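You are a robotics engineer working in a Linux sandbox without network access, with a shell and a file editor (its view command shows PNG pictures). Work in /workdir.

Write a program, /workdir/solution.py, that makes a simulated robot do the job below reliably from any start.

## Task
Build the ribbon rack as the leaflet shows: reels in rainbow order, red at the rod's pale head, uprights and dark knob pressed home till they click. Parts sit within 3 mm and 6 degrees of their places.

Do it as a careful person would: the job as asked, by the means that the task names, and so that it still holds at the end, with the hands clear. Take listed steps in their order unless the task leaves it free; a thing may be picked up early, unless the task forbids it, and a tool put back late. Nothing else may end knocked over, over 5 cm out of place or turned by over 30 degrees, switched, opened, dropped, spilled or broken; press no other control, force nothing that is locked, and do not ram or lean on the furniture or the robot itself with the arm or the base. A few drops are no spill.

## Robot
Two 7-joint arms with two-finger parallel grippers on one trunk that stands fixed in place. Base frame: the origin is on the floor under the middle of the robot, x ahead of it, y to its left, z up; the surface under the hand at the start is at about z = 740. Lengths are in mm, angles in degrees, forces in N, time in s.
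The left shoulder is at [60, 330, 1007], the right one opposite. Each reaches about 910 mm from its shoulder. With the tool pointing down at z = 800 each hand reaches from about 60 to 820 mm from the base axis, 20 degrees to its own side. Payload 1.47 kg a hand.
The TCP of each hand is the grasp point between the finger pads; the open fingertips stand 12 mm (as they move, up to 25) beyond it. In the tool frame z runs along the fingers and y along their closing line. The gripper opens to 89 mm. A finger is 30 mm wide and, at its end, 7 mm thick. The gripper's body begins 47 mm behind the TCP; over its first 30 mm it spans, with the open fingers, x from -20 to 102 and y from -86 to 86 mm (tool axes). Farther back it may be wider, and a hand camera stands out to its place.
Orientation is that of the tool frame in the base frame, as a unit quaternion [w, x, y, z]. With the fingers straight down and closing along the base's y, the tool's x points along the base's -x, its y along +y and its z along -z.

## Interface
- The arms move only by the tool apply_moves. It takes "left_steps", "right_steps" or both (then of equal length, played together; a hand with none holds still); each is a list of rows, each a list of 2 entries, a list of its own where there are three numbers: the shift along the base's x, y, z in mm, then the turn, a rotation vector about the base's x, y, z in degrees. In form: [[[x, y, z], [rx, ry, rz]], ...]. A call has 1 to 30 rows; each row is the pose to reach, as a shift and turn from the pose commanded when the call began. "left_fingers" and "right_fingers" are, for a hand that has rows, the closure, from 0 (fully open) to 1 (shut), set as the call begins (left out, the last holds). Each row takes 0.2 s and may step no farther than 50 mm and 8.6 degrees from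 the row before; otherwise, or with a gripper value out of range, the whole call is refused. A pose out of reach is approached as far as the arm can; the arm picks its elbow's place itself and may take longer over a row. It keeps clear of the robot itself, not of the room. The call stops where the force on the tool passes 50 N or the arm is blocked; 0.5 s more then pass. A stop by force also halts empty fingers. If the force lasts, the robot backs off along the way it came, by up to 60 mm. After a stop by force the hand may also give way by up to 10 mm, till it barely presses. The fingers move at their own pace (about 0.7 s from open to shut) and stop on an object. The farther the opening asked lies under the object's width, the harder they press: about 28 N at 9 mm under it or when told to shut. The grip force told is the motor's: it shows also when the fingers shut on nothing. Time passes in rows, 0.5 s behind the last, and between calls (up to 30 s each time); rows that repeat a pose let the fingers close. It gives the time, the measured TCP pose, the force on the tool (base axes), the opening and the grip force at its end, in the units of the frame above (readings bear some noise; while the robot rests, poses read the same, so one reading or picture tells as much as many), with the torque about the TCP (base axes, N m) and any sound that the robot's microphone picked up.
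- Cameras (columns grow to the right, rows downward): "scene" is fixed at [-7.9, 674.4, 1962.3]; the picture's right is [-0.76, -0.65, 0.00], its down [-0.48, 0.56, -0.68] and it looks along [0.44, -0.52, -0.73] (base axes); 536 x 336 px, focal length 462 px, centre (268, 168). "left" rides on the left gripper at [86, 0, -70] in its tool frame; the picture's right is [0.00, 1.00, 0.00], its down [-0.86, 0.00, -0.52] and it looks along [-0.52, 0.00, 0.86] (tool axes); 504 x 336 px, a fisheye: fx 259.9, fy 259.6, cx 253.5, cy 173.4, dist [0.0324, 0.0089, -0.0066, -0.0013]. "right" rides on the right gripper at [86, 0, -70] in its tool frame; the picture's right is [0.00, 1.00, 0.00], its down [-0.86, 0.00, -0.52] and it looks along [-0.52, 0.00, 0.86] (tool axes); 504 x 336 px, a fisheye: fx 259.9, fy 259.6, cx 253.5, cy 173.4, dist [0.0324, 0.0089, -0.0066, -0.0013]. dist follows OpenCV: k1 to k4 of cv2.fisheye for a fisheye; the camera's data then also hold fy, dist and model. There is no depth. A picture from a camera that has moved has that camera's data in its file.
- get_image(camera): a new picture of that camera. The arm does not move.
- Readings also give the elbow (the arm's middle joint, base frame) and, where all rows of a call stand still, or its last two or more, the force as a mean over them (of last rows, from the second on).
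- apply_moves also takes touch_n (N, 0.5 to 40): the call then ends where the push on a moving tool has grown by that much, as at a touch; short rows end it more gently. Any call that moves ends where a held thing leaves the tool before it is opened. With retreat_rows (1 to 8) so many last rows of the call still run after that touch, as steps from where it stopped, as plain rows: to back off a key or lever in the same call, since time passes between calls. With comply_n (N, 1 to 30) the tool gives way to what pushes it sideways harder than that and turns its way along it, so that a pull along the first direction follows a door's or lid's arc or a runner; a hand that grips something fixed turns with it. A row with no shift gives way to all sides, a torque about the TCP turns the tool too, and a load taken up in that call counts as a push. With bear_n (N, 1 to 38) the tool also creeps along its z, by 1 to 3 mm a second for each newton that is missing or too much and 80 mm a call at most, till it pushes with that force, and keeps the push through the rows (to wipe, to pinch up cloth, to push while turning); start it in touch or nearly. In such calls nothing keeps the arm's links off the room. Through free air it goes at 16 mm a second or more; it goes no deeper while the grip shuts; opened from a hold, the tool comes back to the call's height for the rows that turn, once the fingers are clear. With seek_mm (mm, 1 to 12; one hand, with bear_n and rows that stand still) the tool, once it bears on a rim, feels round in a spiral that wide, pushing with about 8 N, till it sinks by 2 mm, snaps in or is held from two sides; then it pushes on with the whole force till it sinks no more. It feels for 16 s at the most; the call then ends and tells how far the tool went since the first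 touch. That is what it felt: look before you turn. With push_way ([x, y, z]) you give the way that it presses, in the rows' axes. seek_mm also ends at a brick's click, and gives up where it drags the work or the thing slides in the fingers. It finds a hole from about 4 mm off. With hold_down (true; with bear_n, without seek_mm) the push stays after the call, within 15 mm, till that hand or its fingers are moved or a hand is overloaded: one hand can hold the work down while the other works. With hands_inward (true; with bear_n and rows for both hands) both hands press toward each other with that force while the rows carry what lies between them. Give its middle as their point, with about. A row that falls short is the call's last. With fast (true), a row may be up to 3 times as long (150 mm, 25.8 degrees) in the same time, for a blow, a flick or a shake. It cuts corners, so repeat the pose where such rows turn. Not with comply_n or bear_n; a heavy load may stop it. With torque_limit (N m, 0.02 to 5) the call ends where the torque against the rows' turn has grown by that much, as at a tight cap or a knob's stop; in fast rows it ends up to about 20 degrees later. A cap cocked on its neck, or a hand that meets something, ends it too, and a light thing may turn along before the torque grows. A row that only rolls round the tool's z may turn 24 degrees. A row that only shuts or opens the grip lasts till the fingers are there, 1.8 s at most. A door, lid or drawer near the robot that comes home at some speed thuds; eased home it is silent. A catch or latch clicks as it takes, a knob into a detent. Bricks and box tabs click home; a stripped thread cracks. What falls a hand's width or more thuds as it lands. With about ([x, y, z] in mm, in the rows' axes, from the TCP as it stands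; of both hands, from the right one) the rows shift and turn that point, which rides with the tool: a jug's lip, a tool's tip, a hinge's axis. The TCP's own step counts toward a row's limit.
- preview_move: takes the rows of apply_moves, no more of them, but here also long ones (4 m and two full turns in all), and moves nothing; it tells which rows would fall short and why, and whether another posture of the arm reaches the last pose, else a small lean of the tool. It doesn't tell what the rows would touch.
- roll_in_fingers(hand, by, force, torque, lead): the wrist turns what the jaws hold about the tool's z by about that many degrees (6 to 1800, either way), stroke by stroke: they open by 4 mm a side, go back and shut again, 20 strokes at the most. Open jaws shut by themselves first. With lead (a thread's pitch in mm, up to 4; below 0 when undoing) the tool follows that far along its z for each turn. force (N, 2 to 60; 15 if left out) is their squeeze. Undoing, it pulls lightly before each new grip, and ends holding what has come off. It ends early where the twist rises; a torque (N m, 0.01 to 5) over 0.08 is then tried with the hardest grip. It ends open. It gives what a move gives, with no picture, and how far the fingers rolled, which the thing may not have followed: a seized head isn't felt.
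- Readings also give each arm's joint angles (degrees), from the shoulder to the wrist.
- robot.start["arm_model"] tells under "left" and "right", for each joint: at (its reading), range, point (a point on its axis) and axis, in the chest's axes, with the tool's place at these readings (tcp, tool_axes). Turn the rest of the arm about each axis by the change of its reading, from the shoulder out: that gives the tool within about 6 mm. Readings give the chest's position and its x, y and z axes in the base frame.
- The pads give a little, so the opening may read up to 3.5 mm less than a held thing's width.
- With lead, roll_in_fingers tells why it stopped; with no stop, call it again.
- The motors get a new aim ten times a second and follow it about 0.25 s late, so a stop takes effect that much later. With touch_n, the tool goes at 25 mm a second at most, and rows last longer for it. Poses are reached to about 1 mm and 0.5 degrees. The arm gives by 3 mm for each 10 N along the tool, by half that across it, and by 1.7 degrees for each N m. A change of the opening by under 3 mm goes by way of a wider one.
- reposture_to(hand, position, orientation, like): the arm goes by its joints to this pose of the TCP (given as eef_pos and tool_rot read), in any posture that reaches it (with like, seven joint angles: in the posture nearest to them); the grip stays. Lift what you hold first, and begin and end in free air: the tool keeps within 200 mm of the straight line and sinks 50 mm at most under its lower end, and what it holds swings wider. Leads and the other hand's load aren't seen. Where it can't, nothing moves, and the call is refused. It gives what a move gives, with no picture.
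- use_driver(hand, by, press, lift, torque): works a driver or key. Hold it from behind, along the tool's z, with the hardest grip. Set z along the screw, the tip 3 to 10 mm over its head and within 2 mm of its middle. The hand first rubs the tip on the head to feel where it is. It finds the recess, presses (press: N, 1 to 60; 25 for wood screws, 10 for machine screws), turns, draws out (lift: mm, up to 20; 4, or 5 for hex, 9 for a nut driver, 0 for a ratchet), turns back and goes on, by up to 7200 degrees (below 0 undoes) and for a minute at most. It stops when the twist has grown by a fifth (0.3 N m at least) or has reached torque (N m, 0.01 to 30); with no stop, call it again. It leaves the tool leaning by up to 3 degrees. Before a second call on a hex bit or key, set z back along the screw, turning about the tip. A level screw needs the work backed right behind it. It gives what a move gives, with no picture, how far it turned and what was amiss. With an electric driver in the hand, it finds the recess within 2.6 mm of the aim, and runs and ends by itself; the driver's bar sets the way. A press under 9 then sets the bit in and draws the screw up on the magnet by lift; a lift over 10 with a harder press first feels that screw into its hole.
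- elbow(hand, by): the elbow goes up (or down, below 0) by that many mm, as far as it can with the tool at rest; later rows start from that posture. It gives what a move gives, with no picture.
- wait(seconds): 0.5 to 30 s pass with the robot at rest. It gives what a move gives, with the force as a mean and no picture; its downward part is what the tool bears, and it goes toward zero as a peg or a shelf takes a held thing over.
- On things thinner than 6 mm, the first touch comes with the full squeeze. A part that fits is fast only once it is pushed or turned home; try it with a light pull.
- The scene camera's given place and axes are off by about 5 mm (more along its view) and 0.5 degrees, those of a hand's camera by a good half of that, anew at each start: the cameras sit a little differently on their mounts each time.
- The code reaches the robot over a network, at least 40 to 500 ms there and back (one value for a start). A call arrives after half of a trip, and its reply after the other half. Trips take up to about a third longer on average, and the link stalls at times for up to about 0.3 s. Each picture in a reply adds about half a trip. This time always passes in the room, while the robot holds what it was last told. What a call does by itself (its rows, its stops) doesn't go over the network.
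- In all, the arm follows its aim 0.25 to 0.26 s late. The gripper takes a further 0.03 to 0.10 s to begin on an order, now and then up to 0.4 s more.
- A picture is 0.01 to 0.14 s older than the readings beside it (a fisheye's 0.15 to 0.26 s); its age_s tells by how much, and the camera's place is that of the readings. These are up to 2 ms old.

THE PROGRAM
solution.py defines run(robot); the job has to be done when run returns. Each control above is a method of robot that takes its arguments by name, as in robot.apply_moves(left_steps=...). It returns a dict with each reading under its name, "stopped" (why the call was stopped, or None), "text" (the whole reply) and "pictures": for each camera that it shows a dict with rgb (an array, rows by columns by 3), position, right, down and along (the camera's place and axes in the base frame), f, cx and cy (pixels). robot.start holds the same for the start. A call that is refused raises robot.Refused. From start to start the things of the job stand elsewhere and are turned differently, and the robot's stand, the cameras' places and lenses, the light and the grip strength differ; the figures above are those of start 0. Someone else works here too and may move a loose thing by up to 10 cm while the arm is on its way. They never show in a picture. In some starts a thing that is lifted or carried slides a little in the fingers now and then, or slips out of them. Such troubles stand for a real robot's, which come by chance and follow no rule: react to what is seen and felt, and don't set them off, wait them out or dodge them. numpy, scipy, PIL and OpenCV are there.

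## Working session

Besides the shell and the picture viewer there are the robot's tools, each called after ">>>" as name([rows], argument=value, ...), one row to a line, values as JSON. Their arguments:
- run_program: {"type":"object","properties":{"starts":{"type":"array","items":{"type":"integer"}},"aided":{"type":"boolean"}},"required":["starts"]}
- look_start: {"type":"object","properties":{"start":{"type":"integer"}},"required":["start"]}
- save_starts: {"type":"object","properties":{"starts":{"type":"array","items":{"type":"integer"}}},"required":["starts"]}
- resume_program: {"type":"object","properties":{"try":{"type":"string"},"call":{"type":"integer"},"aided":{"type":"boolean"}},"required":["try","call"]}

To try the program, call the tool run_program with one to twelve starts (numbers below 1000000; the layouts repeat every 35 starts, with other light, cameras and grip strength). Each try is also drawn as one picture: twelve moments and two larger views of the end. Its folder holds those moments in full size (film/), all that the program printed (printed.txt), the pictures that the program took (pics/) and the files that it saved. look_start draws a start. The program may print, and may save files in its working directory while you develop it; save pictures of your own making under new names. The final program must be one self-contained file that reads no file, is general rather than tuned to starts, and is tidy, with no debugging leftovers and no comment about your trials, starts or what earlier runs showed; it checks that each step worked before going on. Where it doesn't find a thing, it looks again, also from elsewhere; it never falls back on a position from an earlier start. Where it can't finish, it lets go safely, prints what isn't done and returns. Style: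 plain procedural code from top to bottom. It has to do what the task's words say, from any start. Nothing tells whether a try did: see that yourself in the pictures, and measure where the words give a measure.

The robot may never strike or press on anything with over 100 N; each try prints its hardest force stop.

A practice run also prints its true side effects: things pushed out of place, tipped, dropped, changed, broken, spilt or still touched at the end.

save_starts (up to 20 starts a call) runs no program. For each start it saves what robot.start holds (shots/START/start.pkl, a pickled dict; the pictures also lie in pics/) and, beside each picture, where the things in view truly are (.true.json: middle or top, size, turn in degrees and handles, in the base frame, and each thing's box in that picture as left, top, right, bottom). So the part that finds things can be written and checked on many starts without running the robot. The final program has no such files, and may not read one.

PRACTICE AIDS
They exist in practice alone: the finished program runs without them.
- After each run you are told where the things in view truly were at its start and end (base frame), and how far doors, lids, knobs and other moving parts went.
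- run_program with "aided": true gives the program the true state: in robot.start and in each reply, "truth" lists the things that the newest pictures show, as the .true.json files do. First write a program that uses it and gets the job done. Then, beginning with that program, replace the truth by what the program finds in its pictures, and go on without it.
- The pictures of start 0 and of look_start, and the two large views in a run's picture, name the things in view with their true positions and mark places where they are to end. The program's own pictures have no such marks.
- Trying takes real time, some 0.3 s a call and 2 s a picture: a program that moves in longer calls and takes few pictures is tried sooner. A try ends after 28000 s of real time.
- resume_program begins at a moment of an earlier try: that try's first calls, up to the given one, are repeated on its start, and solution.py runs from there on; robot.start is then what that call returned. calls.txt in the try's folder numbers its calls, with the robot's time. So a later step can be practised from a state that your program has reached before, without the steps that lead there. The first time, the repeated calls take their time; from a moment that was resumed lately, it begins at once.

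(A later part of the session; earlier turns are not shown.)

```bash
cd /workdir; ls; wc -l src/*; cat tools/build.sh; cat src/a_shapes.py
```

```text
pics
runs
shots
solution.py
src
start0
tools
v
   269 src/a_shapes.py
   396 src/b_vision.py
     2 src/blob.py
   343 src/c_arm.py
   235 src/d_track.py
    48 src/dev.py
   268 src/e_grasp.py
   334 src/f_job.py
    72 src/g_run.py
    20 src/t_drop.py
    30 src/t_drop2.py
    31 src/t_rod.py
    20 src/t_survey.py
    35 src/t_up.py
    16 src/t_x.py
  2119 total
#!/bin/bash
# dev build: build.sh [blob.py]
cd /workdir/src; cat a_shapes.py b_vision.py c_arm.py dev.py d_track.py e_grasp.py f_job.py g_run.py "$@" > ../solution.py; python3 -m py_compile ../solution.py; rm -rf ../__pycache__
"""Builds the ribbon rack of the leaflet: base, uprights, reels, rod, knob.

The parts are found by fitting their shapes to the pictures of the hand cameras.
Lengths are in mm, angles in degrees; a pose is a 4 x 4 matrix in the base frame.
The own frame of every part has x along the rod, toward the rod's head, and z up.
"""
import cv2
import numpy as np
from scipy import ndimage
from scipy.spatial.transform import Rotation

X, Y, Z = np.eye(3)
HANDS = ("left", "right")
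RAINBOW = ("red", "orange", "yellow", "green", "blue", "purple")
STANDS = ("base", "holder", "cradle")

TABLE_Z = 740.0
BOARD_THICK = 8.7
PLATE_TOP = 20.0        # heights above the foot of the rack's base
AXIS_HEIGHT = 59.0
SLOT_X = 85.0           # from the middle of the base to each upright
REEL_PITCH = 26.0
ROD_LENGTH = 194.5      # from under the head to the end of the brass tip
OPEN = 89.0

WORLD = {}              # name -> thing: its kind, its colour and its pose
ROBOT = {}              # the link, the last readings and what is known of each hand


class Trouble(Exception):
    """A step did not work; the text says why."""


# ---------------------------------------------------------------- poses

def pose(place=(0, 0, 0), axes=np.eye(3)):
    T = np.eye(4)
    T[:3, :3], T[:3, 3] = axes, place
    return T


def twist(vector):
    return Rotation.from_rotvec(vector, degrees=True).as_matrix()


def turn(axis, angle):
    return pose(axes=twist(np.asarray(axis, float) * angle))


def turn_between(T, goal):
    """The rotation vector, in the base frame, that takes T's axes to the goal's."""
    return Rotation.from_matrix(goal[:3, :3] @ T[:3, :3].T).as_rotvec(degrees=True)


def inverse(T):
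    return pose(-T[:3, 3] @ T[:3, :3], T[:3, :3].T)


def carry(T, points):
    return np.asarray(points, float) @ T[:3, :3].T + T[:3, 3]


def shifted(T, shift):
    return pose(T[:3, 3] + shift, T[:3, :3])


def length(vectors):
    return np.linalg.norm(vectors, axis=-1)


def unit(vectors):
    return vectors / (length(vectors)[..., None] + 1e-12)


def angle_between(a, b):
    return np.degrees(np.arccos(np.clip(unit(a) @ unit(b), -1, 1)))


def heading(vector):
    return np.degrees(np.arctan2(vector[1], vector[0]))


def pointing(azimuth, tilt, camera_under=False):
    """Tool axes that point down, raised by tilt toward the azimuth."""
    down = pose(axes=np.diag([1.0, -1.0, -1.0]))
    return turn(Z, azimuth) @ turn(Y, -tilt) @ down @ turn(Z, 180 * camera_under)


# ---------------------------------------------------------------- solids

def block(x, y, z, cuts=(), radius=0.0):
    """A convex solid: a box, less what lies beyond the cuts and a radius round the x axis."""
    box = np.sort(np.array([x, y, z], float))
    planes = [np.r_[sign * axis, sign * box[i, (sign + 1) // 2]]
              for i, axis in enumerate((X, Y, Z)[:1 if radius else 3]) for sign in (-1, 1)]
    planes += [np.r_[unit(np.array(n, float)), unit(np.array(n, float)) @ at] for n, at in cuts]
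    return {"planes": np.array(planes), "radius": radius, "box": box}


def drum(x, radius):
    return block(x, (-radius, radius), (-radius, radius), radius=radius)


SOLIDS = {
    "board": [block((-360, 360), (-160, 160), (-BOARD_THICK, 0))],
    "table": [block((-630, 630), (-380, 420), (-60, -BOARD_THICK))],
    "leaflet": [block((-213, 213), (-380, -168), (-9, 260), [((0, 265, 193), (0, -168, -9))])],
    "walls": [block((-900, 900), (-600, -375), (-700, 900)), block((-900, -625), (-600, 900), (-700, 900)),
              block((630, 900), (-600, 120), (-700, 420))],
    "base": [block((-115, 115), (-45, 45), (0, PLATE_TOP))]
            + [block((-78, 78), (0, 22 * s), (PLATE_TOP - 1, 39), [((0, -s, 1.85), (0, 0, 26.9))]) for s in (-1, 1)],
    "holder": [block((-55, 55), (-32, 32), (0, 18))],
    "cradle": [block((-65, 65), (-18, 18), (0, 6))]
              + [block((53 * s, 65 * s), (-18, 18), (0, 20)) for s in (-1, 1)]
              + [block((53 * s, 65 * s), (6 * t, 18 * t), (0, 27)) for s in (-1, 1) for t in (-1, 1)],
    "upright": [drum((-6, 6), 21), block((-6, 6), (-21, 21), (-39, 0)), block((-6, 6), (-15, 15), (-54, -38))],
    "reel": [drum((-12.5, -10.7), 28), drum((10.7, 12.5), 28), drum((-11, 11), 26)],
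    "rod": [drum((0, 16), 13), drum((2, 13), 15), drum((-184.5, 0), 5), drum((-ROD_LENGTH, -184), 3)],
    "knob": [drum((-9, 9), 12), drum((-6, 9), 15)],
}


def thing(kind, T, colour=None):
    colours = {"board": "grey", "upright": "walnut", "knob": "walnut"}
    return {"kind": kind, "T": T, "colour": colour or colours.get(kind, "wood"), "solids": SOLIDS[kind]}


def finger_reach(gap):
    """How far the fingertips stand beyond the TCP; they swing on links of 55 mm."""
    return np.sqrt(55.0 ** 2 - (35.5 - (OPEN - gap) / 2) ** 2) - 30.0


def finger_solids(gap):
    tip, pad = finger_reach(gap), gap / 2
    return [block((-15, 15), (s * pad, s * (pad + thick)), (tip - 46, tip - short))
            for s in (-1, 1) for thick, short in ((7, 0), (13, 14))]


def hand_solids(gap):
    """The links of the fingers, the gripper's body and the camera on its stalk."""
    tip, pad, knuckle = finger_reach(gap), gap / 2, 86 - 0.3 * (OPEN - gap)
    links = [block((-14, 14), (s * pad, s * knuckle), (-70, tip - 30), [((0, s, 1), (0, s * knuckle, -46))])
             for s in (-1, 1)]
    body = block((-38, 38), (-54, 54), (-155, -43), [((s, 0, 0.16), (24 * s, 0, -43)) for s in (-1, 1)])
    camera = block((73, 112), (-16, 16), (-102, -63), [((-0.52, 0, 0.86), (86, 0, -70)), ((0.86, 0, 0.52), (102, 0, -64))])
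    return links + [body, camera, block((-59, -30), (-22, 22), (-118, -77)), block((35, 80), (-8, 8), (-128, -92))]


def depth(solid, points):
    """The distance of points from a solid; below 0 inside it."""
    beyond = points @ solid["planes"][:, :3].T - solid["planes"][:, 3]
    if solid["radius"]:
        beyond = np.c_[beyond, length(points[:, 1:]) - solid["radius"]]
    return length(np.maximum(beyond, 0)) + np.minimum(beyond.max(1), 0)


def bounds(solids):
    boxes = np.array([solid["box"] for solid in solids])
    return boxes[:, :, 0].min(0), boxes[:, :, 1].max(0)


def distance(points, things, horizon=200.0):
    """The distance of each point from the nearest of the things, up to the horizon."""
    nearest = np.full(len(points), horizon)
    for item in things:
        local = carry(inverse(item["T"]), points)
        low, high = bounds(item["solids"])
        near = np.flatnonzero(((local > low - horizon) & (local < high + horizon)).all(1))
        for solid in item["solids"] if len(near) else ():
            nearest[near] = np.minimum(nearest[near], depth(solid, local[near]))
    return nearest


def skin(solids, spacing=9.0):
    """Points spread over the surfaces of solids."""
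    found = []
    for solid in solids:
        lines = [np.linspace(a, b, 2 + int((b - a) / spacing)) for a, b in solid["box"]]
        points = np.stack(np.meshgrid(*lines), -1).reshape(-1, 3)
        if solid["radius"]:
            points[:, 1:] *= np.minimum(1, solid["radius"] / (length(points[:, 1:]) + 1e-9))[:, None]
        for plane in solid["planes"][6:]:
            points -= np.outer(np.maximum(points @ plane[:3] - plane[3], 0), plane[:3])
        found.append(points[np.abs(depth(solid, points)) < 0.5])
    return np.concatenate(found)


def first_hit(origin, rays, things, swell=0.0):
    """The multiple of each ray from the origin at which it first meets one of the things."""
    first = np.full(len(rays), np.inf)
    for item in things:
        start, ways = carry(inverse(item["T"]), origin), rays @ item["T"][:3, :3]
        for solid in item["solids"]:
            normals, offsets = solid["planes"][:, :3], solid["planes"][:, 3]
            rate = ways @ normals.T + 1e-12
            at = (offsets + swell - normals @ start) / rate
            enter, leave = np.where(rate < 0, at, 0).max(1), np.where(rate > 0, at, np.inf).min(1)
            if solid["radius"]:
                a, b = (ways[:, 1:] ** 2).sum(1) + 1e-12, ways[:, 1:] @ start[1:]
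                root = np.sqrt(np.maximum(b * b - a * (start[1:] @ start[1:] - (solid["radius"] + swell) ** 2), 0))
                enter, leave = np.maximum(enter, (-b - root) / a), np.minimum(leave, (-b + root) / a)
            first = np.where((enter < leave) & (leave > 0), np.minimum(first, enter), first)
    return first


# ---------------------------------------------------------------- edges, as points with tangents

def line(a, b, spacing=4.0):
    a, b = np.array(a, float), np.array(b, float)
    count = max(2, int(length(b - a) / spacing))
    return np.c_[a + np.outer((np.arange(count) + 0.5) / count, b - a), np.tile(unit(b - a), (count, 1))]


def circle(x, radius, span=360, spacing=3.5):
    count = max(8, int(radius * np.radians(span) / spacing))
    angles = np.radians(span) * (np.arange(count) + 0.5) / count
    cos, sin = np.cos(angles), np.sin(angles)
    return np.c_[0 * cos + x, radius * cos, radius * sin, 0 * cos, -sin, cos]


def flanks(eye, x, radius, spacing=2.5):
    """The two lines along which a drum turns away from the eye."""
    away = max(length(eye[1:]), radius + 1e-6)
    toward = np.r_[0, eye[1:]] / away
    side = np.cross(X, toward) * radius * np.sqrt(1 - (radius / away) ** 2)
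    return [line(X * x[0] + rim, X * x[1] + rim, spacing) for rim in toward * radius ** 2 / away + np.outer((-1, 1), side)]


def frame(x, y, z, spacing=4.0):
    corners = [(x[0], y[0], z), (x[1], y[0], z), (x[1], y[1], z), (x[0], y[1], z)]
    return [line(corners[i - 1], corners[i], spacing) for i in range(4)]


def edges(kind, eye):
    """The edges of a part that a camera at eye, in the part's frame, may see."""
    both = [(s, t) for s in (-1, 1) for t in (-1, 1)]
    if kind == "board":
        found = frame((-360, 360), (-160, 160), 0, 12)
    elif kind == "holder":
        found = frame((-55, 55), (-32, 32), 0) + frame((-55, 55), (-32, 32), 18)
    elif kind == "cradle":
        found = frame((-65, 65), (-18, 18), 0)
        found += sum((frame((53 * s, 65 * s), (6 * t, 18 * t), 27) for s, t in both), [])
    elif kind == "base":
        found = frame((-115, 115), (-45, 45), 0, 8) + frame((-115, 115), (-45, 45), PLATE_TOP)
        for s in (-1, 1):
            found += frame((78.7 * s, 91.3 * s), (-15.3, 15.3), PLATE_TOP, 3)
            found += [line((-78, 22 * s, z), (78, 22 * s, z), 10) for z in (PLATE_TOP, 38.8)]
        for s, t in both:
            found += [line((78 * s, 0, 26.9), (78 * s, 22 * t, 38.8)), line((115 * s, 45 * t, 0), (115 * s, 45 * t, PLATE_TOP))]
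    elif kind == "upright":
        found = [circle(6 * s, 21, 180, 2.5) for s in (-1, 1)] + [rim for rim in flanks(eye, (-6, 6), 21, 1.5) if rim[0, 2] > 0]
        for s, t in both:
            outline = [(21, 0), (21, -39), (15, -39), (15, -54), (0, -54)]
            found += [line((6 * s, a[0] * t, a[1]), (6 * s, b[0] * t, b[1]), 2.5) for a, b in zip(outline, outline[1:])]
            found.append(line((0, 21 * t, -39), (6 * s, 21 * t, -39), 1.5))
            found.append(line((0, 15 * t, -54), (6 * s, 15 * t, -54), 1.5))
    elif kind == "reel":
        side = np.sign(eye[0])
        found = [circle(12.5 * side, 28), circle(12.5 * side, 15.15), circle(-12.5 * side, 28)]
        found += flanks(eye, (-10, 10), 26)
    elif kind == "rod":
        found = flanks(eye, (-182, -2), 5, 4) + flanks(eye, (2.5, 12.5), 15, 1.5) + flanks(eye, (-192.5, -185), 3, 1)
        found += [circle(0, 13), circle(16, 13), circle(-184.5, 4.3, spacing=1.5), circle(-ROD_LENGTH, 1.8, spacing=0.8)]
    else:
        found = [circle(-9, 12, spacing=2), circle(-6, 15, spacing=2), circle(9, 14.9, spacing=2), circle(9, 3.4, spacing=1)]
        found += flanks(eye, (-5.5, 8.5), 15, 2)
    return np.concatenate(found)
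```

```bash
cd /workdir; cat src/b_vision.py
```

```text
# ---------------------------------------------------------------- pictures

# Hue and its tolerance in the plane of log(red/green) and log(green/blue); least and most strength.
TINTS = {"red": (-5, 13, 0.55, 9), "orange": (54, 14, 0.68, 9), "yellow": (83, 13, 0.55, 9),
         "green": (146, 30, 0.35, 9), "blue": (-123, 25, 0.3, 9), "purple": (-64, 22, 0.45, 9),
         "wood": (56, 16, 0.25, 0.72), "walnut": (35, 17, 0.17, 0.65)}
FREE = (30, 30, 30, 20, 20, 20)             # how far a fit may shift and turn a thing, along its own axes
LEVEL = (30, 30, 3, 0.001, 0.001, 20)
PINCHED = (8, 2, 8, 0.1, 5, 0.1)            # along the tool's axes: what flat pads leave free
FIXED = (0.001,) * 6


def make_view(hand, picture, hands):
    """A picture in neutral colours, with the camera's pose and the shapes of the hands."""
    rgb = np.asarray(picture["rgb"], np.float32)
    top, bottom = rgb.max(2), rgb.min(2)
    plain = (top - bottom < 0.3 * top) & (top > 50) & (top < 250)
    rgb = rgb / (np.median(rgb[plain], 0) if plain.any() else np.float32(150))
    red, green, blue = cv2.split(rgb)
    logs = np.log(cv2.GaussianBlur(rgb, (0, 0), 0.7) + 0.03)
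    warm, yellow = logs[..., 0] - logs[..., 1], logs[..., 1] - logs[..., 2]
    axes = Rotation.from_matrix(np.array([picture[k] for k in ("right", "down", "along")]).T).as_matrix()
    return {"hand": hand, "eye": pose(picture["position"], axes), "hands": hands,
            "focal": np.array([picture["f"], picture.get("fy", picture["f"])]),
            "centre": np.array([picture["cx"], picture["cy"]]), "dist": np.array(picture["dist"]),
            "size": np.array(rgb.shape[1::-1]), "light": logs.max(2),
            "contrast": cv2.merge([(red + green + blue) / 3, 1.5 * (red - green), 1.5 * (green - blue)]),
            "hue": np.degrees(np.arctan2(yellow, warm)), "strength": np.hypot(warm, yellow)}


def camera(view):
    hand = ROBOT[view["hand"]]
    return shifted(view["eye"] @ hand["mount"], hand["offset"])


def bend(view, angle):
    return angle * np.polyval(np.r_[view["dist"][::-1], 1], angle ** 2)


def project(view, points):
    local = carry(inverse(camera(view)), points)
    off_axis = np.arctan2(length(local[..., :2]), local[..., 2])
    bent = np.where(off_axis < 1.3, bend(view, off_axis), 3.0)
    return unit(local[..., :2]) * bent[..., None] * view["focal"] + view["centre"]


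def rays_of(view, pixels):
    flat = (pixels - view["centre"]) / view["focal"]
    angles = np.linspace(0, 1.35, 200)
    off_axis = np.interp(length(flat), bend(view, angles), angles)
    return np.c_[unit(flat) * np.sin(off_axis)[:, None], np.cos(off_axis)] @ camera(view)[:3, :3].T


def in_picture(view, pixels):
    return ((pixels > 3) & (pixels < view["size"] - 4)).all(-1) & (length(pixels - view["centre"]) < 285)


def sample(image, pixels):
    """The picture's values at a table of pixels."""
    return cv2.remap(image, pixels.astype(np.float32), None, cv2.INTER_LINEAR, borderMode=cv2.BORDER_REPLICATE)


def tint(view, colour):
    """1 where the picture has that colour, else 0; the label of a reel counts as its colour."""
    if colour not in view:
        if colour == "grey":
            mask = (view["strength"] < 0.2) & (view["light"] > -1.2)
            plain = view["light"][mask]
            mask &= view["light"] < np.percentile(plain, 90) - 0.3
        elif colour == "any":
            mask = (view["strength"] > 0.4) & (view["light"] > -1.6)
        else:
            hue, tolerance, least, most = TINTS[colour]
            mask = (np.abs((view["hue"] - hue + 180) % 360 - 180) < tolerance)
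            mask &= (view["strength"] > least) & (view["strength"] < most)
            if colour == "walnut":
                dark = (view["light"] < -0.75) & (np.abs(view["hue"] - 45) < 25) & (view["strength"] > least)
                mask = (mask | dark) & (view["light"] < 0) & (view["light"] > -2.2)
        mask = cv2.morphologyEx(mask.astype(np.uint8), cv2.MORPH_OPEN, np.ones((2, 2), np.uint8), anchor=(0, 0))
        if colour in RAINBOW:
            for outline in cv2.findContours(mask, cv2.RETR_EXTERNAL, cv2.CHAIN_APPROX_SIMPLE)[0]:
                cv2.fillConvexPoly(mask, cv2.convexHull(outline), 1)
        view[colour] = mask.astype(np.float32)
    return view[colour]


def in_sight(view, points, blockers):
    eye = camera(view)[:3, 3]
    return ((first_hit(eye, points - eye, blockers, -0.2) > 1)
            & (first_hit(eye, points - eye, view["hands"], 2.0) > 1))


def neighbours(item, without=()):
    """The known things that may hide a part of this one."""
    return [other for name, other in WORLD.items() if name not in without and other is not item and not other.get("lost")
            and other["kind"] not in ("table", "walls", "leaflet", "heap", "board")
            and length(other["T"][:3, 3] - item["T"][:3, 3]) < (450 if item["kind"] == "board" else 240)]


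# ---------------------------------------------------------------- fitting shapes to pictures

def find_edges(view, pixels, normals, reach):
    """How far along each normal the picture has an edge, and how strong that is."""
    steps = np.arange(-reach - 1.5, reach + 1.51, 0.25)
    values = sample(view["contrast"], pixels[:, None] + normals[:, None] * steps[:, None])
    slope, steps = length(values[:, 8:] - values[:, :-8]), steps[4:-4]
    peaks = np.zeros_like(slope)
    peaks[:, 1:-1] = slope[:, 1:-1] * ((slope[:, 1:-1] >= slope[:, :-2]) & (slope[:, 1:-1] >= slope[:, 2:]))
    best = np.argmax(peaks * np.exp(-0.5 * (steps / reach) ** 2), 1)
    weights = np.exp(-0.5 * ((steps - steps[best][:, None]) / 0.8) ** 2) * slope ** 4 + 1e-30
    return weights @ steps / weights.sum(1), peaks[np.arange(len(best)), best]


def match_edges(view, item, blockers, reach):
    """The visible edge points of a thing, their pixels per mm, misses in pixels and weights."""
    found = edges(item["kind"], carry(inverse(item["T"]), camera(view)[:3, 3]))
    points, tangents = carry(item["T"], found[:, :3]), found[:, 3:] @ item["T"][:3, :3].T
    keep = in_picture(view, project(view, points))
    keep[keep] = in_sight(view, points[keep], [item] + blockers)
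    points, tangents = points[keep], tangents[keep]
    if not len(points):
        return points, points, np.zeros(0), np.zeros(0)
    pixels = project(view, points)
    rates = np.stack([project(view, points + 0.1 * axis) - pixels for axis in (X, Y, Z)], -1) * 10
    normals = unit(np.einsum("nij,nj->ni", rates, tangents))[:, ::-1] * (1, -1)
    misses, strength = find_edges(view, pixels, normals, reach)
    return points, np.einsum("ni,nij->nj", normals, rates), misses, np.clip((strength - 0.04) / 0.16, 0, 1)


def fit(views, item, slack, reaches=(6, 4, 3, 2, 1.5, 1.5), without=(), calibrate=False, about=None):
    """Moves a thing, and with calibrate the camera on its mount, till edges and pictures agree.

    The slack is meant along the thing's own axes, or along those of the pose about.
    """
    hand = ROBOT[views[0]["hand"]]
    pivot = pose() if about is None else inverse(item["T"]) @ about
    stiffness = np.r_[slack, (6, 6, 8, 1, 1, 1) if calibrate else FIXED] ** -2.0
    moved = np.zeros(12)
    for reach in reaches:
        rows, misses, weights = [], [], []
        for view in views:
            points, rates, miss, weight = match_edges(view, item, neighbours(item, without), reach)
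            columns = []
            for T, sign in ((item["T"] @ pivot, 1), (camera(view), -1)):
                own = sign * rates @ T[:3, :3]
                columns += [own, np.radians(np.cross(carry(inverse(T), points), own))]
            rows.append(np.hstack(columns))
            misses.append(miss)
            weights.append(weight)
        rows, misses, weights = map(np.concatenate, (rows, misses, weights))
        step = np.zeros(12)
        for spread in (reach, reach / 2, reach / 4, reach / 5):
            trust = rows.T * weights / (1 + ((misses - rows @ step) / spread) ** 2) ** 2
            step = np.linalg.solve(trust @ rows + np.diag(stiffness), trust @ misses - stiffness * moved)
        moved += step
        item["T"] = item["T"] @ pivot @ pose(step[:3], twist(step[3:6])) @ inverse(pivot)
        if calibrate:
            hand["mount"] = hand["mount"] @ pose(step[6:9], twist(step[9:]))


def edge_score(views, item, without=()):
    """The share of a thing's visible edges, of every direction, that the pictures show where they belong."""
    matches = [match_edges(view, item, neighbours(item, without), 2) for view in views]
    rates, misses, weights = (np.concatenate([match[k] for match in matches]) for k in (1, 2, 3))
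    telling = unit(rates @ item["T"][:3, :3]) ** 2
    good = weights * np.exp(-0.5 * (misses / 0.6) ** 2)
    overall = good.sum() / (len(misses) + 10)
    return float(((good @ telling + 3 * overall) / (telling.sum(0) + 3)).min() + overall) / 2


def colour_score(view, item, without=()):
    """How well a thing's outline covers its colour, and the shift across the view that would improve on it."""
    low, high = bounds(item["solids"])
    corners = np.stack(np.meshgrid(*np.c_[low - 8, (low + high) / 2, high + 8]), -1).reshape(-1, 3)
    corners = np.clip(project(view, carry(item["T"], corners)), 0, view["size"] - 1).astype(int)
    low, high = corners.min(0), corners.max(0) + 1
    stride = 1 + int(np.sqrt(np.prod(high - low)) / 70)
    grid = np.stack(np.meshgrid(*(np.arange(a, b, stride) for a, b in zip(low, high))), -1)
    pixels, eye = grid.reshape(-1, 2), camera(view)[:3, 3]
    rays = rays_of(view, pixels)
    hit = first_hit(eye, rays, [item])
    far = length(item["T"][:3, 3] - eye)
    others = np.minimum(first_hit(eye, rays, neighbours(item, without), 1.0), first_hit(eye, rays, view["hands"], 2.0))
    inside = np.isfinite(hit)
    size = 1 + 2 * int(np.ceil(7 * view["focal"][0] / far / stride))
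    around = cv2.dilate(inside.reshape(grid.shape[:2]).astype(np.uint8), np.ones((size, size), np.uint8)).ravel() > 0
    around &= in_picture(view, pixels) & (others >= hit)
    coloured = around & (tint(view, item["colour"])[pixels[:, 1], pixels[:, 0]] > 0)
    inside &= around
    if inside.sum() < 12 or coloured.sum() < 6:
        return 0.0, np.zeros(3)
    return (inside & coloured).sum() / (inside | coloured).sum(), far * (rays[coloured].mean(0) - rays[inside].mean(0))


def quality(views, item, without=()):
    """How sure it is that the thing is where its pose says, from 0 to 1."""
    return float(np.sqrt(max(colour_score(view, item, without)[0] for view in views) * edge_score(views, item, without)))


def seen_share(view, item, without=()):
    points = carry(item["T"], skin(item["solids"], 12))
    return (in_picture(view, project(view, points)) & in_sight(view, points, neighbours(item, without))).mean()


# ---------------------------------------------------------------- finding things

def ground_height(place):
    """The height of the board or the table under a place."""
    board = WORLD["board"]["T"]
    on_board = (np.abs(carry(inverse(board), place)[:2]) < (360, 160)).all()
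    return board[2, 3] - (0 if on_board else BOARD_THICK)


def plan_view(views, colour, height, cell, hidden_by):
    """A map from above of where that colour is at that height; gives the map and its places."""
    places = np.stack(np.meshgrid(np.arange(200, 1060, cell), np.arange(-720, 780, cell), height, indexing="ij"), -1)[:, :, 0]
    total, count = np.zeros(places.shape[:2]), np.zeros(places.shape[:2])
    for view in views:
        pixels, eye = project(view, places), camera(view)[:3, 3]
        seen = in_picture(view, pixels)
        seen[seen] = first_hit(eye, places[seen] - eye, hidden_by + view["hands"], 3.0) > 1
        weight = seen * ((eye[2] - height) / length(places - eye) ** 2) ** 3
        total += weight * sample(tint(view, colour), pixels)
        count += weight
    return (total / (count + 1e-30)).astype(np.float32), places


def likely_places(views, item, stances, hidden_by, count, cell=4.0):
    """The poses, of those stances, whose footprints best fit the colour map."""
    points = skin(item["solids"], cell / 2 if item["kind"] != "board" else cell)
    radius = int(length(points).max() / cell) + 6
    found, maps = [], {}
    for stance in stances:
        body = carry(stance, points)
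        height = 4 * round(0.25 * (0.3 * body[:, 2].min() + 0.7 * body[:, 2].max()))
        if height not in maps:
            maps[height] = plan_view(views, item["colour"], height, cell, hidden_by)
        colours, places = maps[height]
        foot = np.zeros((2 * radius + 1,) * 2, np.uint8)
        foot[tuple((np.round(body[:, :2] / cell).astype(int) + radius).T)] = 1
        foot = cv2.morphologyEx(foot, cv2.MORPH_CLOSE, np.ones((3, 3), np.uint8))
        ring = cv2.dilate(foot, np.ones((9, 9), np.uint8)) - cv2.dilate(foot, np.ones((3, 3), np.uint8))
        scores = cv2.filter2D(colours, -1, foot / foot.sum() - 0.8 * ring / ring.sum(), borderType=cv2.BORDER_CONSTANT)
        peaks = np.argwhere((scores > 0.25) & (scores >= cv2.dilate(scores, np.ones((11, 11), np.uint8))))
        found += [(scores[i, j], shifted(stance, places[i, j] * (1, 1, 0))) for i, j in peaks]
    chosen = []
    for _, T in sorted(found, key=lambda entry: -entry[0]):
        if len(chosen) < count and all(length(T[:3, 3] - other[:3, 3]) > 15 or length(turn_between(T, other)) > 25 for other in chosen):
            chosen.append(T)
    return chosen


def stances_of(kind):
    """The usual ways, and the other ways, in which a part can lie on a level surface."""
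    def all_round(T, step, span=360):
        return [turn(Z, angle) @ T for angle in range(0, span, step)]

    if kind == "reel":
        return [pose((0, 0, 12.5)) @ turn(Y, 90)], all_round(pose((0, 0, 28)), 20, 180)
    if kind == "knob":
        return [pose((0, 0, 9)) @ turn(Y, 90)], all_round(pose((0, 0, 15)), 30)
    if kind == "rod":
        return all_round(pose((0, 0, 14.9)) @ turn(Y, -3.1), 4), []
    if kind == "upright":
        return all_round(pose((0, 0, 6)) @ turn(Y, 90), 12), all_round(pose((0, 0, 21)) @ turn(X, 90), 15)
    return all_round(pose(), 5, 180), []


def settle_fit(views, item, without):
    """Refines a rough pose; tries the tilts that a part may have on the board's edge, too."""
    views = [view for view in views if seen_share(view, item, without) > 0.3]
    if not views:
        return 0.0
    views = sorted(views, key=lambda view: length(camera(view)[:3, 3] - item["T"][:3, 3]))[:3]
    starts = [item["T"]]
    local = carry(inverse(WORLD["board"]["T"]), item["T"][:3, 3])
    tilt, span = {"reel": (14, 30), "knob": (24, 16), "base": (8, 60)}.get(item["kind"], (0, 0))
    for axis, edge in ((0, 360), (1, 160)):
        if abs(abs(local[axis]) - edge) < span + 5:
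            hinge = np.cross(Z, WORLD["board"]["T"][:3, axis] * np.sign(local[axis]))
            place = np.r_[item["T"][:2, 3], item["T"][2, 3] - ground_height(item["T"][:3, 3]) + WORLD["board"]["T"][2, 3] - 3]
            starts.append(pose(place, twist(hinge * tilt) @ item["T"][:3, :3]))
    results = []
    for start in starts:
        item["T"] = start
        for _ in range(3 if item["kind"] in ("reel", "knob") else 0):
            shift, sight = colour_score(views[0], item, without)[1], unit(item["T"][:3, 3] - camera(views[0])[:3, 3])
            item["T"] = shifted(item["T"], shift - sight * shift[2] / min(sight[2], -0.3))
        slack = (10, 10, 10, 6, 6, 6) if len(views) > 1 or len(starts) > 1 else (5, 5, 5, 1, 1, 1)
        if item["kind"] in STANDS and start is starts[0]:
            slack = LEVEL
        fit(views, item, slack, (4, 3, 2, 1.5, 1.5) if item["kind"] in ("reel", "knob") else (8, 6, 4, 3, 2, 1.5), without)
        results.append((quality(views, item, without), item["T"]))
    score, item["T"] = max(results, key=lambda result: result[0])
    return score


def search(views, name, kind, colour=None, least=0.5):
    """Looks for a loose part all over the table, first lying as it usually does; gives its thing, or None."""
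    hidden_by = [other for key, other in WORLD.items()
                 if key != name and not other.get("lost") and other["kind"] not in ("board", "table", "heap")]
    item = thing(kind, pose(), colour)
    level = WORLD["board"]["T"][2, 3]
    best = (least, None)
    for doubt, stances in zip((0, 0.08), stances_of(kind)):
        for T in likely_places(views[:2], item, [shifted(T, Z * level) for T in stances], hidden_by, 4, 4.0 if kind == "base" else 3.0):
            item["T"] = shifted(T, Z * (ground_height(T[:3, 3]) - level))
            best = max(best, (settle_fit(views, item, [name]) - doubt, item["T"]), key=lambda result: result[0])
            if best[0] > 0.7:
                break
        if best[0] > 0.7:
            break
    return None if best[1] is None else thing(kind, best[1], colour)


def whereabouts(views, name):
    """Places at any height, the likeliest first, that show the part's colour where no known thing accounts for it."""
    item = WORLD[name]
    known = [other for other in WORLD.values() if other is not item and not other.get("lost") and other["kind"] not in ("board", "table")]
    alike = [other for other in known if other["colour"] in (item["colour"], "any") or other["kind"] in ("leaflet", "walls")]
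    cells = np.stack(np.meshgrid(np.arange(200, 1000, 8), np.arange(-720, 780, 8), TABLE_Z + np.arange(6, 135, 8), indexing="ij"), -1)
    points = cells.reshape(-1, 3)
    pixels = [project(view, points) for view in views]
    coloured = [in_picture(view, at) & (sample(tint(view, item["colour"]), at.reshape(len(cells), -1, 2)).ravel() > 0.5)
                for view, at in zip(views, pixels)]
    some = np.flatnonzero(np.any(coloured, 0))
    some = some[distance(points[some], known, 10.0) > 2]
    votes = np.zeros(len(points))
    for view, at, colour in zip(views, pixels, coloured):
        eye = camera(view)[:3, 3]
        seen = in_picture(view, at[some]) & in_sight(view, points[some], known)
        votes[some] += seen * np.where(colour[some], np.isinf(first_hit(eye, points[some] - eye, alike, 3.0)), -1.5)
    votes = ndimage.gaussian_filter(np.maximum(votes, 0).reshape(cells.shape[:3]) ** 2, 1.2) * np.linspace(1, 0.7, cells.shape[2])
    peaks = (votes > 0.25) & (votes >= ndimage.maximum_filter(votes, 15))
    return list(cells[peaks][np.argsort(-votes[peaks])])


def poses_by_colour(views, name, place):
    """The poses near a place, turned in any way, whose outlines best cover the part's colour."""
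    item, chance = WORLD[name], np.random.default_rng(0)
    middle = pose(skin(item["solids"]).mean(0))

    def centred(T):
        for _ in range(2):
            scores, shifts = zip(*(colour_score(view, dict(item, T=T @ inverse(middle)), [name]) for view in views))
            T = shifted(T, 1.4 * np.mean(shifts, 0))
        return np.mean(scores), T

    tries = [centred(pose(place, R)) for R in Rotation.from_quat(chance.normal(size=(120, 4))).as_matrix()]
    tries = sorted(tries, key=lambda entry: -entry[0])[:6]
    for spread in (14, 9, 5):
        tries = [max([entry] + [centred(entry[1] @ turn(way, spread)) for way in chance.normal(size=(6, 3))], key=lambda entry: entry[0])
                 for entry in tries]
    return [T @ flip @ inverse(middle) for _, T in tries for flip in (pose(), turn(Y, 180))]


def set_room(board):
    """The table, the leaflet and the walls go with the board."""
    WORLD["board"] = board
    for kind in ("table", "leaflet", "walls"):
        WORLD[kind] = thing(kind, board["T"])


def find_board(views):
    board = thing("board", pose())
    stances = [pose((0, 0, TABLE_Z + BOARD_THICK)) @ turn(Z, 90 + angle) for angle in range(-12, 13, 2)]
    best = (0.08, None)
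    for board["T"] in likely_places(views, board, stances, [], 2, 6.0):
        fit(views, board, (30, 30, 0.001, 0.001, 0.001, 5), (10, 7, 5, 3, 2))
        best = max(best, (edge_score(views, board), board["T"]), key=lambda result: result[0])
    return None if best[1] is None else thing("board", best[1])


def find_heaps(views):
    """Other things beside the board, such as cloth, as columns that hold all that is coloured there."""
    board = WORLD["board"]["T"]
    known = [item for item in WORLD.values() if item["kind"] not in ("board", "table", "heap")]
    cells = np.stack(np.meshgrid(np.arange(-600, 601, 30), np.arange(-345, 390, 30), np.arange(10, 111, 20), indexing="ij"), -1)
    points = carry(board, cells.reshape(-1, 3))
    filled, looks = distance(points, known, 40.0) > 14, np.zeros(len(points))
    for view in views:
        pixels, eye = project(view, points), camera(view)[:3, 3]
        seen = in_picture(view, pixels) & (first_hit(eye, points - eye, view["hands"], 4.0) > 1)
        wide = cv2.morphologyEx(tint(view, "any"), cv2.MORPH_CLOSE, np.ones((17, 17), np.uint8))
        filled &= ~seen | (sample(cv2.dilate(wide, np.ones((5, 5), np.uint8)), pixels[None])[0] > 0.5)
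        looks += seen & np.isinf(first_hit(eye, points - eye, [item for item in known if item["kind"] != "walls"], 8.0))
    filled = (filled & (looks > 0)).reshape(cells.shape[:3])
    filled &= (np.abs(cells[..., 0]) > 375) & filled[:, :, :1]
    columns = [block((x - 15, x + 15), (y - 15, y + 15), (-10, cells[i, j, filled[i, j], 2].max() + 5))
               for i, j in np.argwhere(filled.any(2)) for x, y in [cells[i, j, 0, :2]]]
    for side in (-1, 1):
        solids = [column for column in columns if column["box"][0, 0] * side > 0]
        if solids:
            WORLD["heap %d" % side] = {"kind": "heap", "T": board, "colour": "any", "solids": solids}
```

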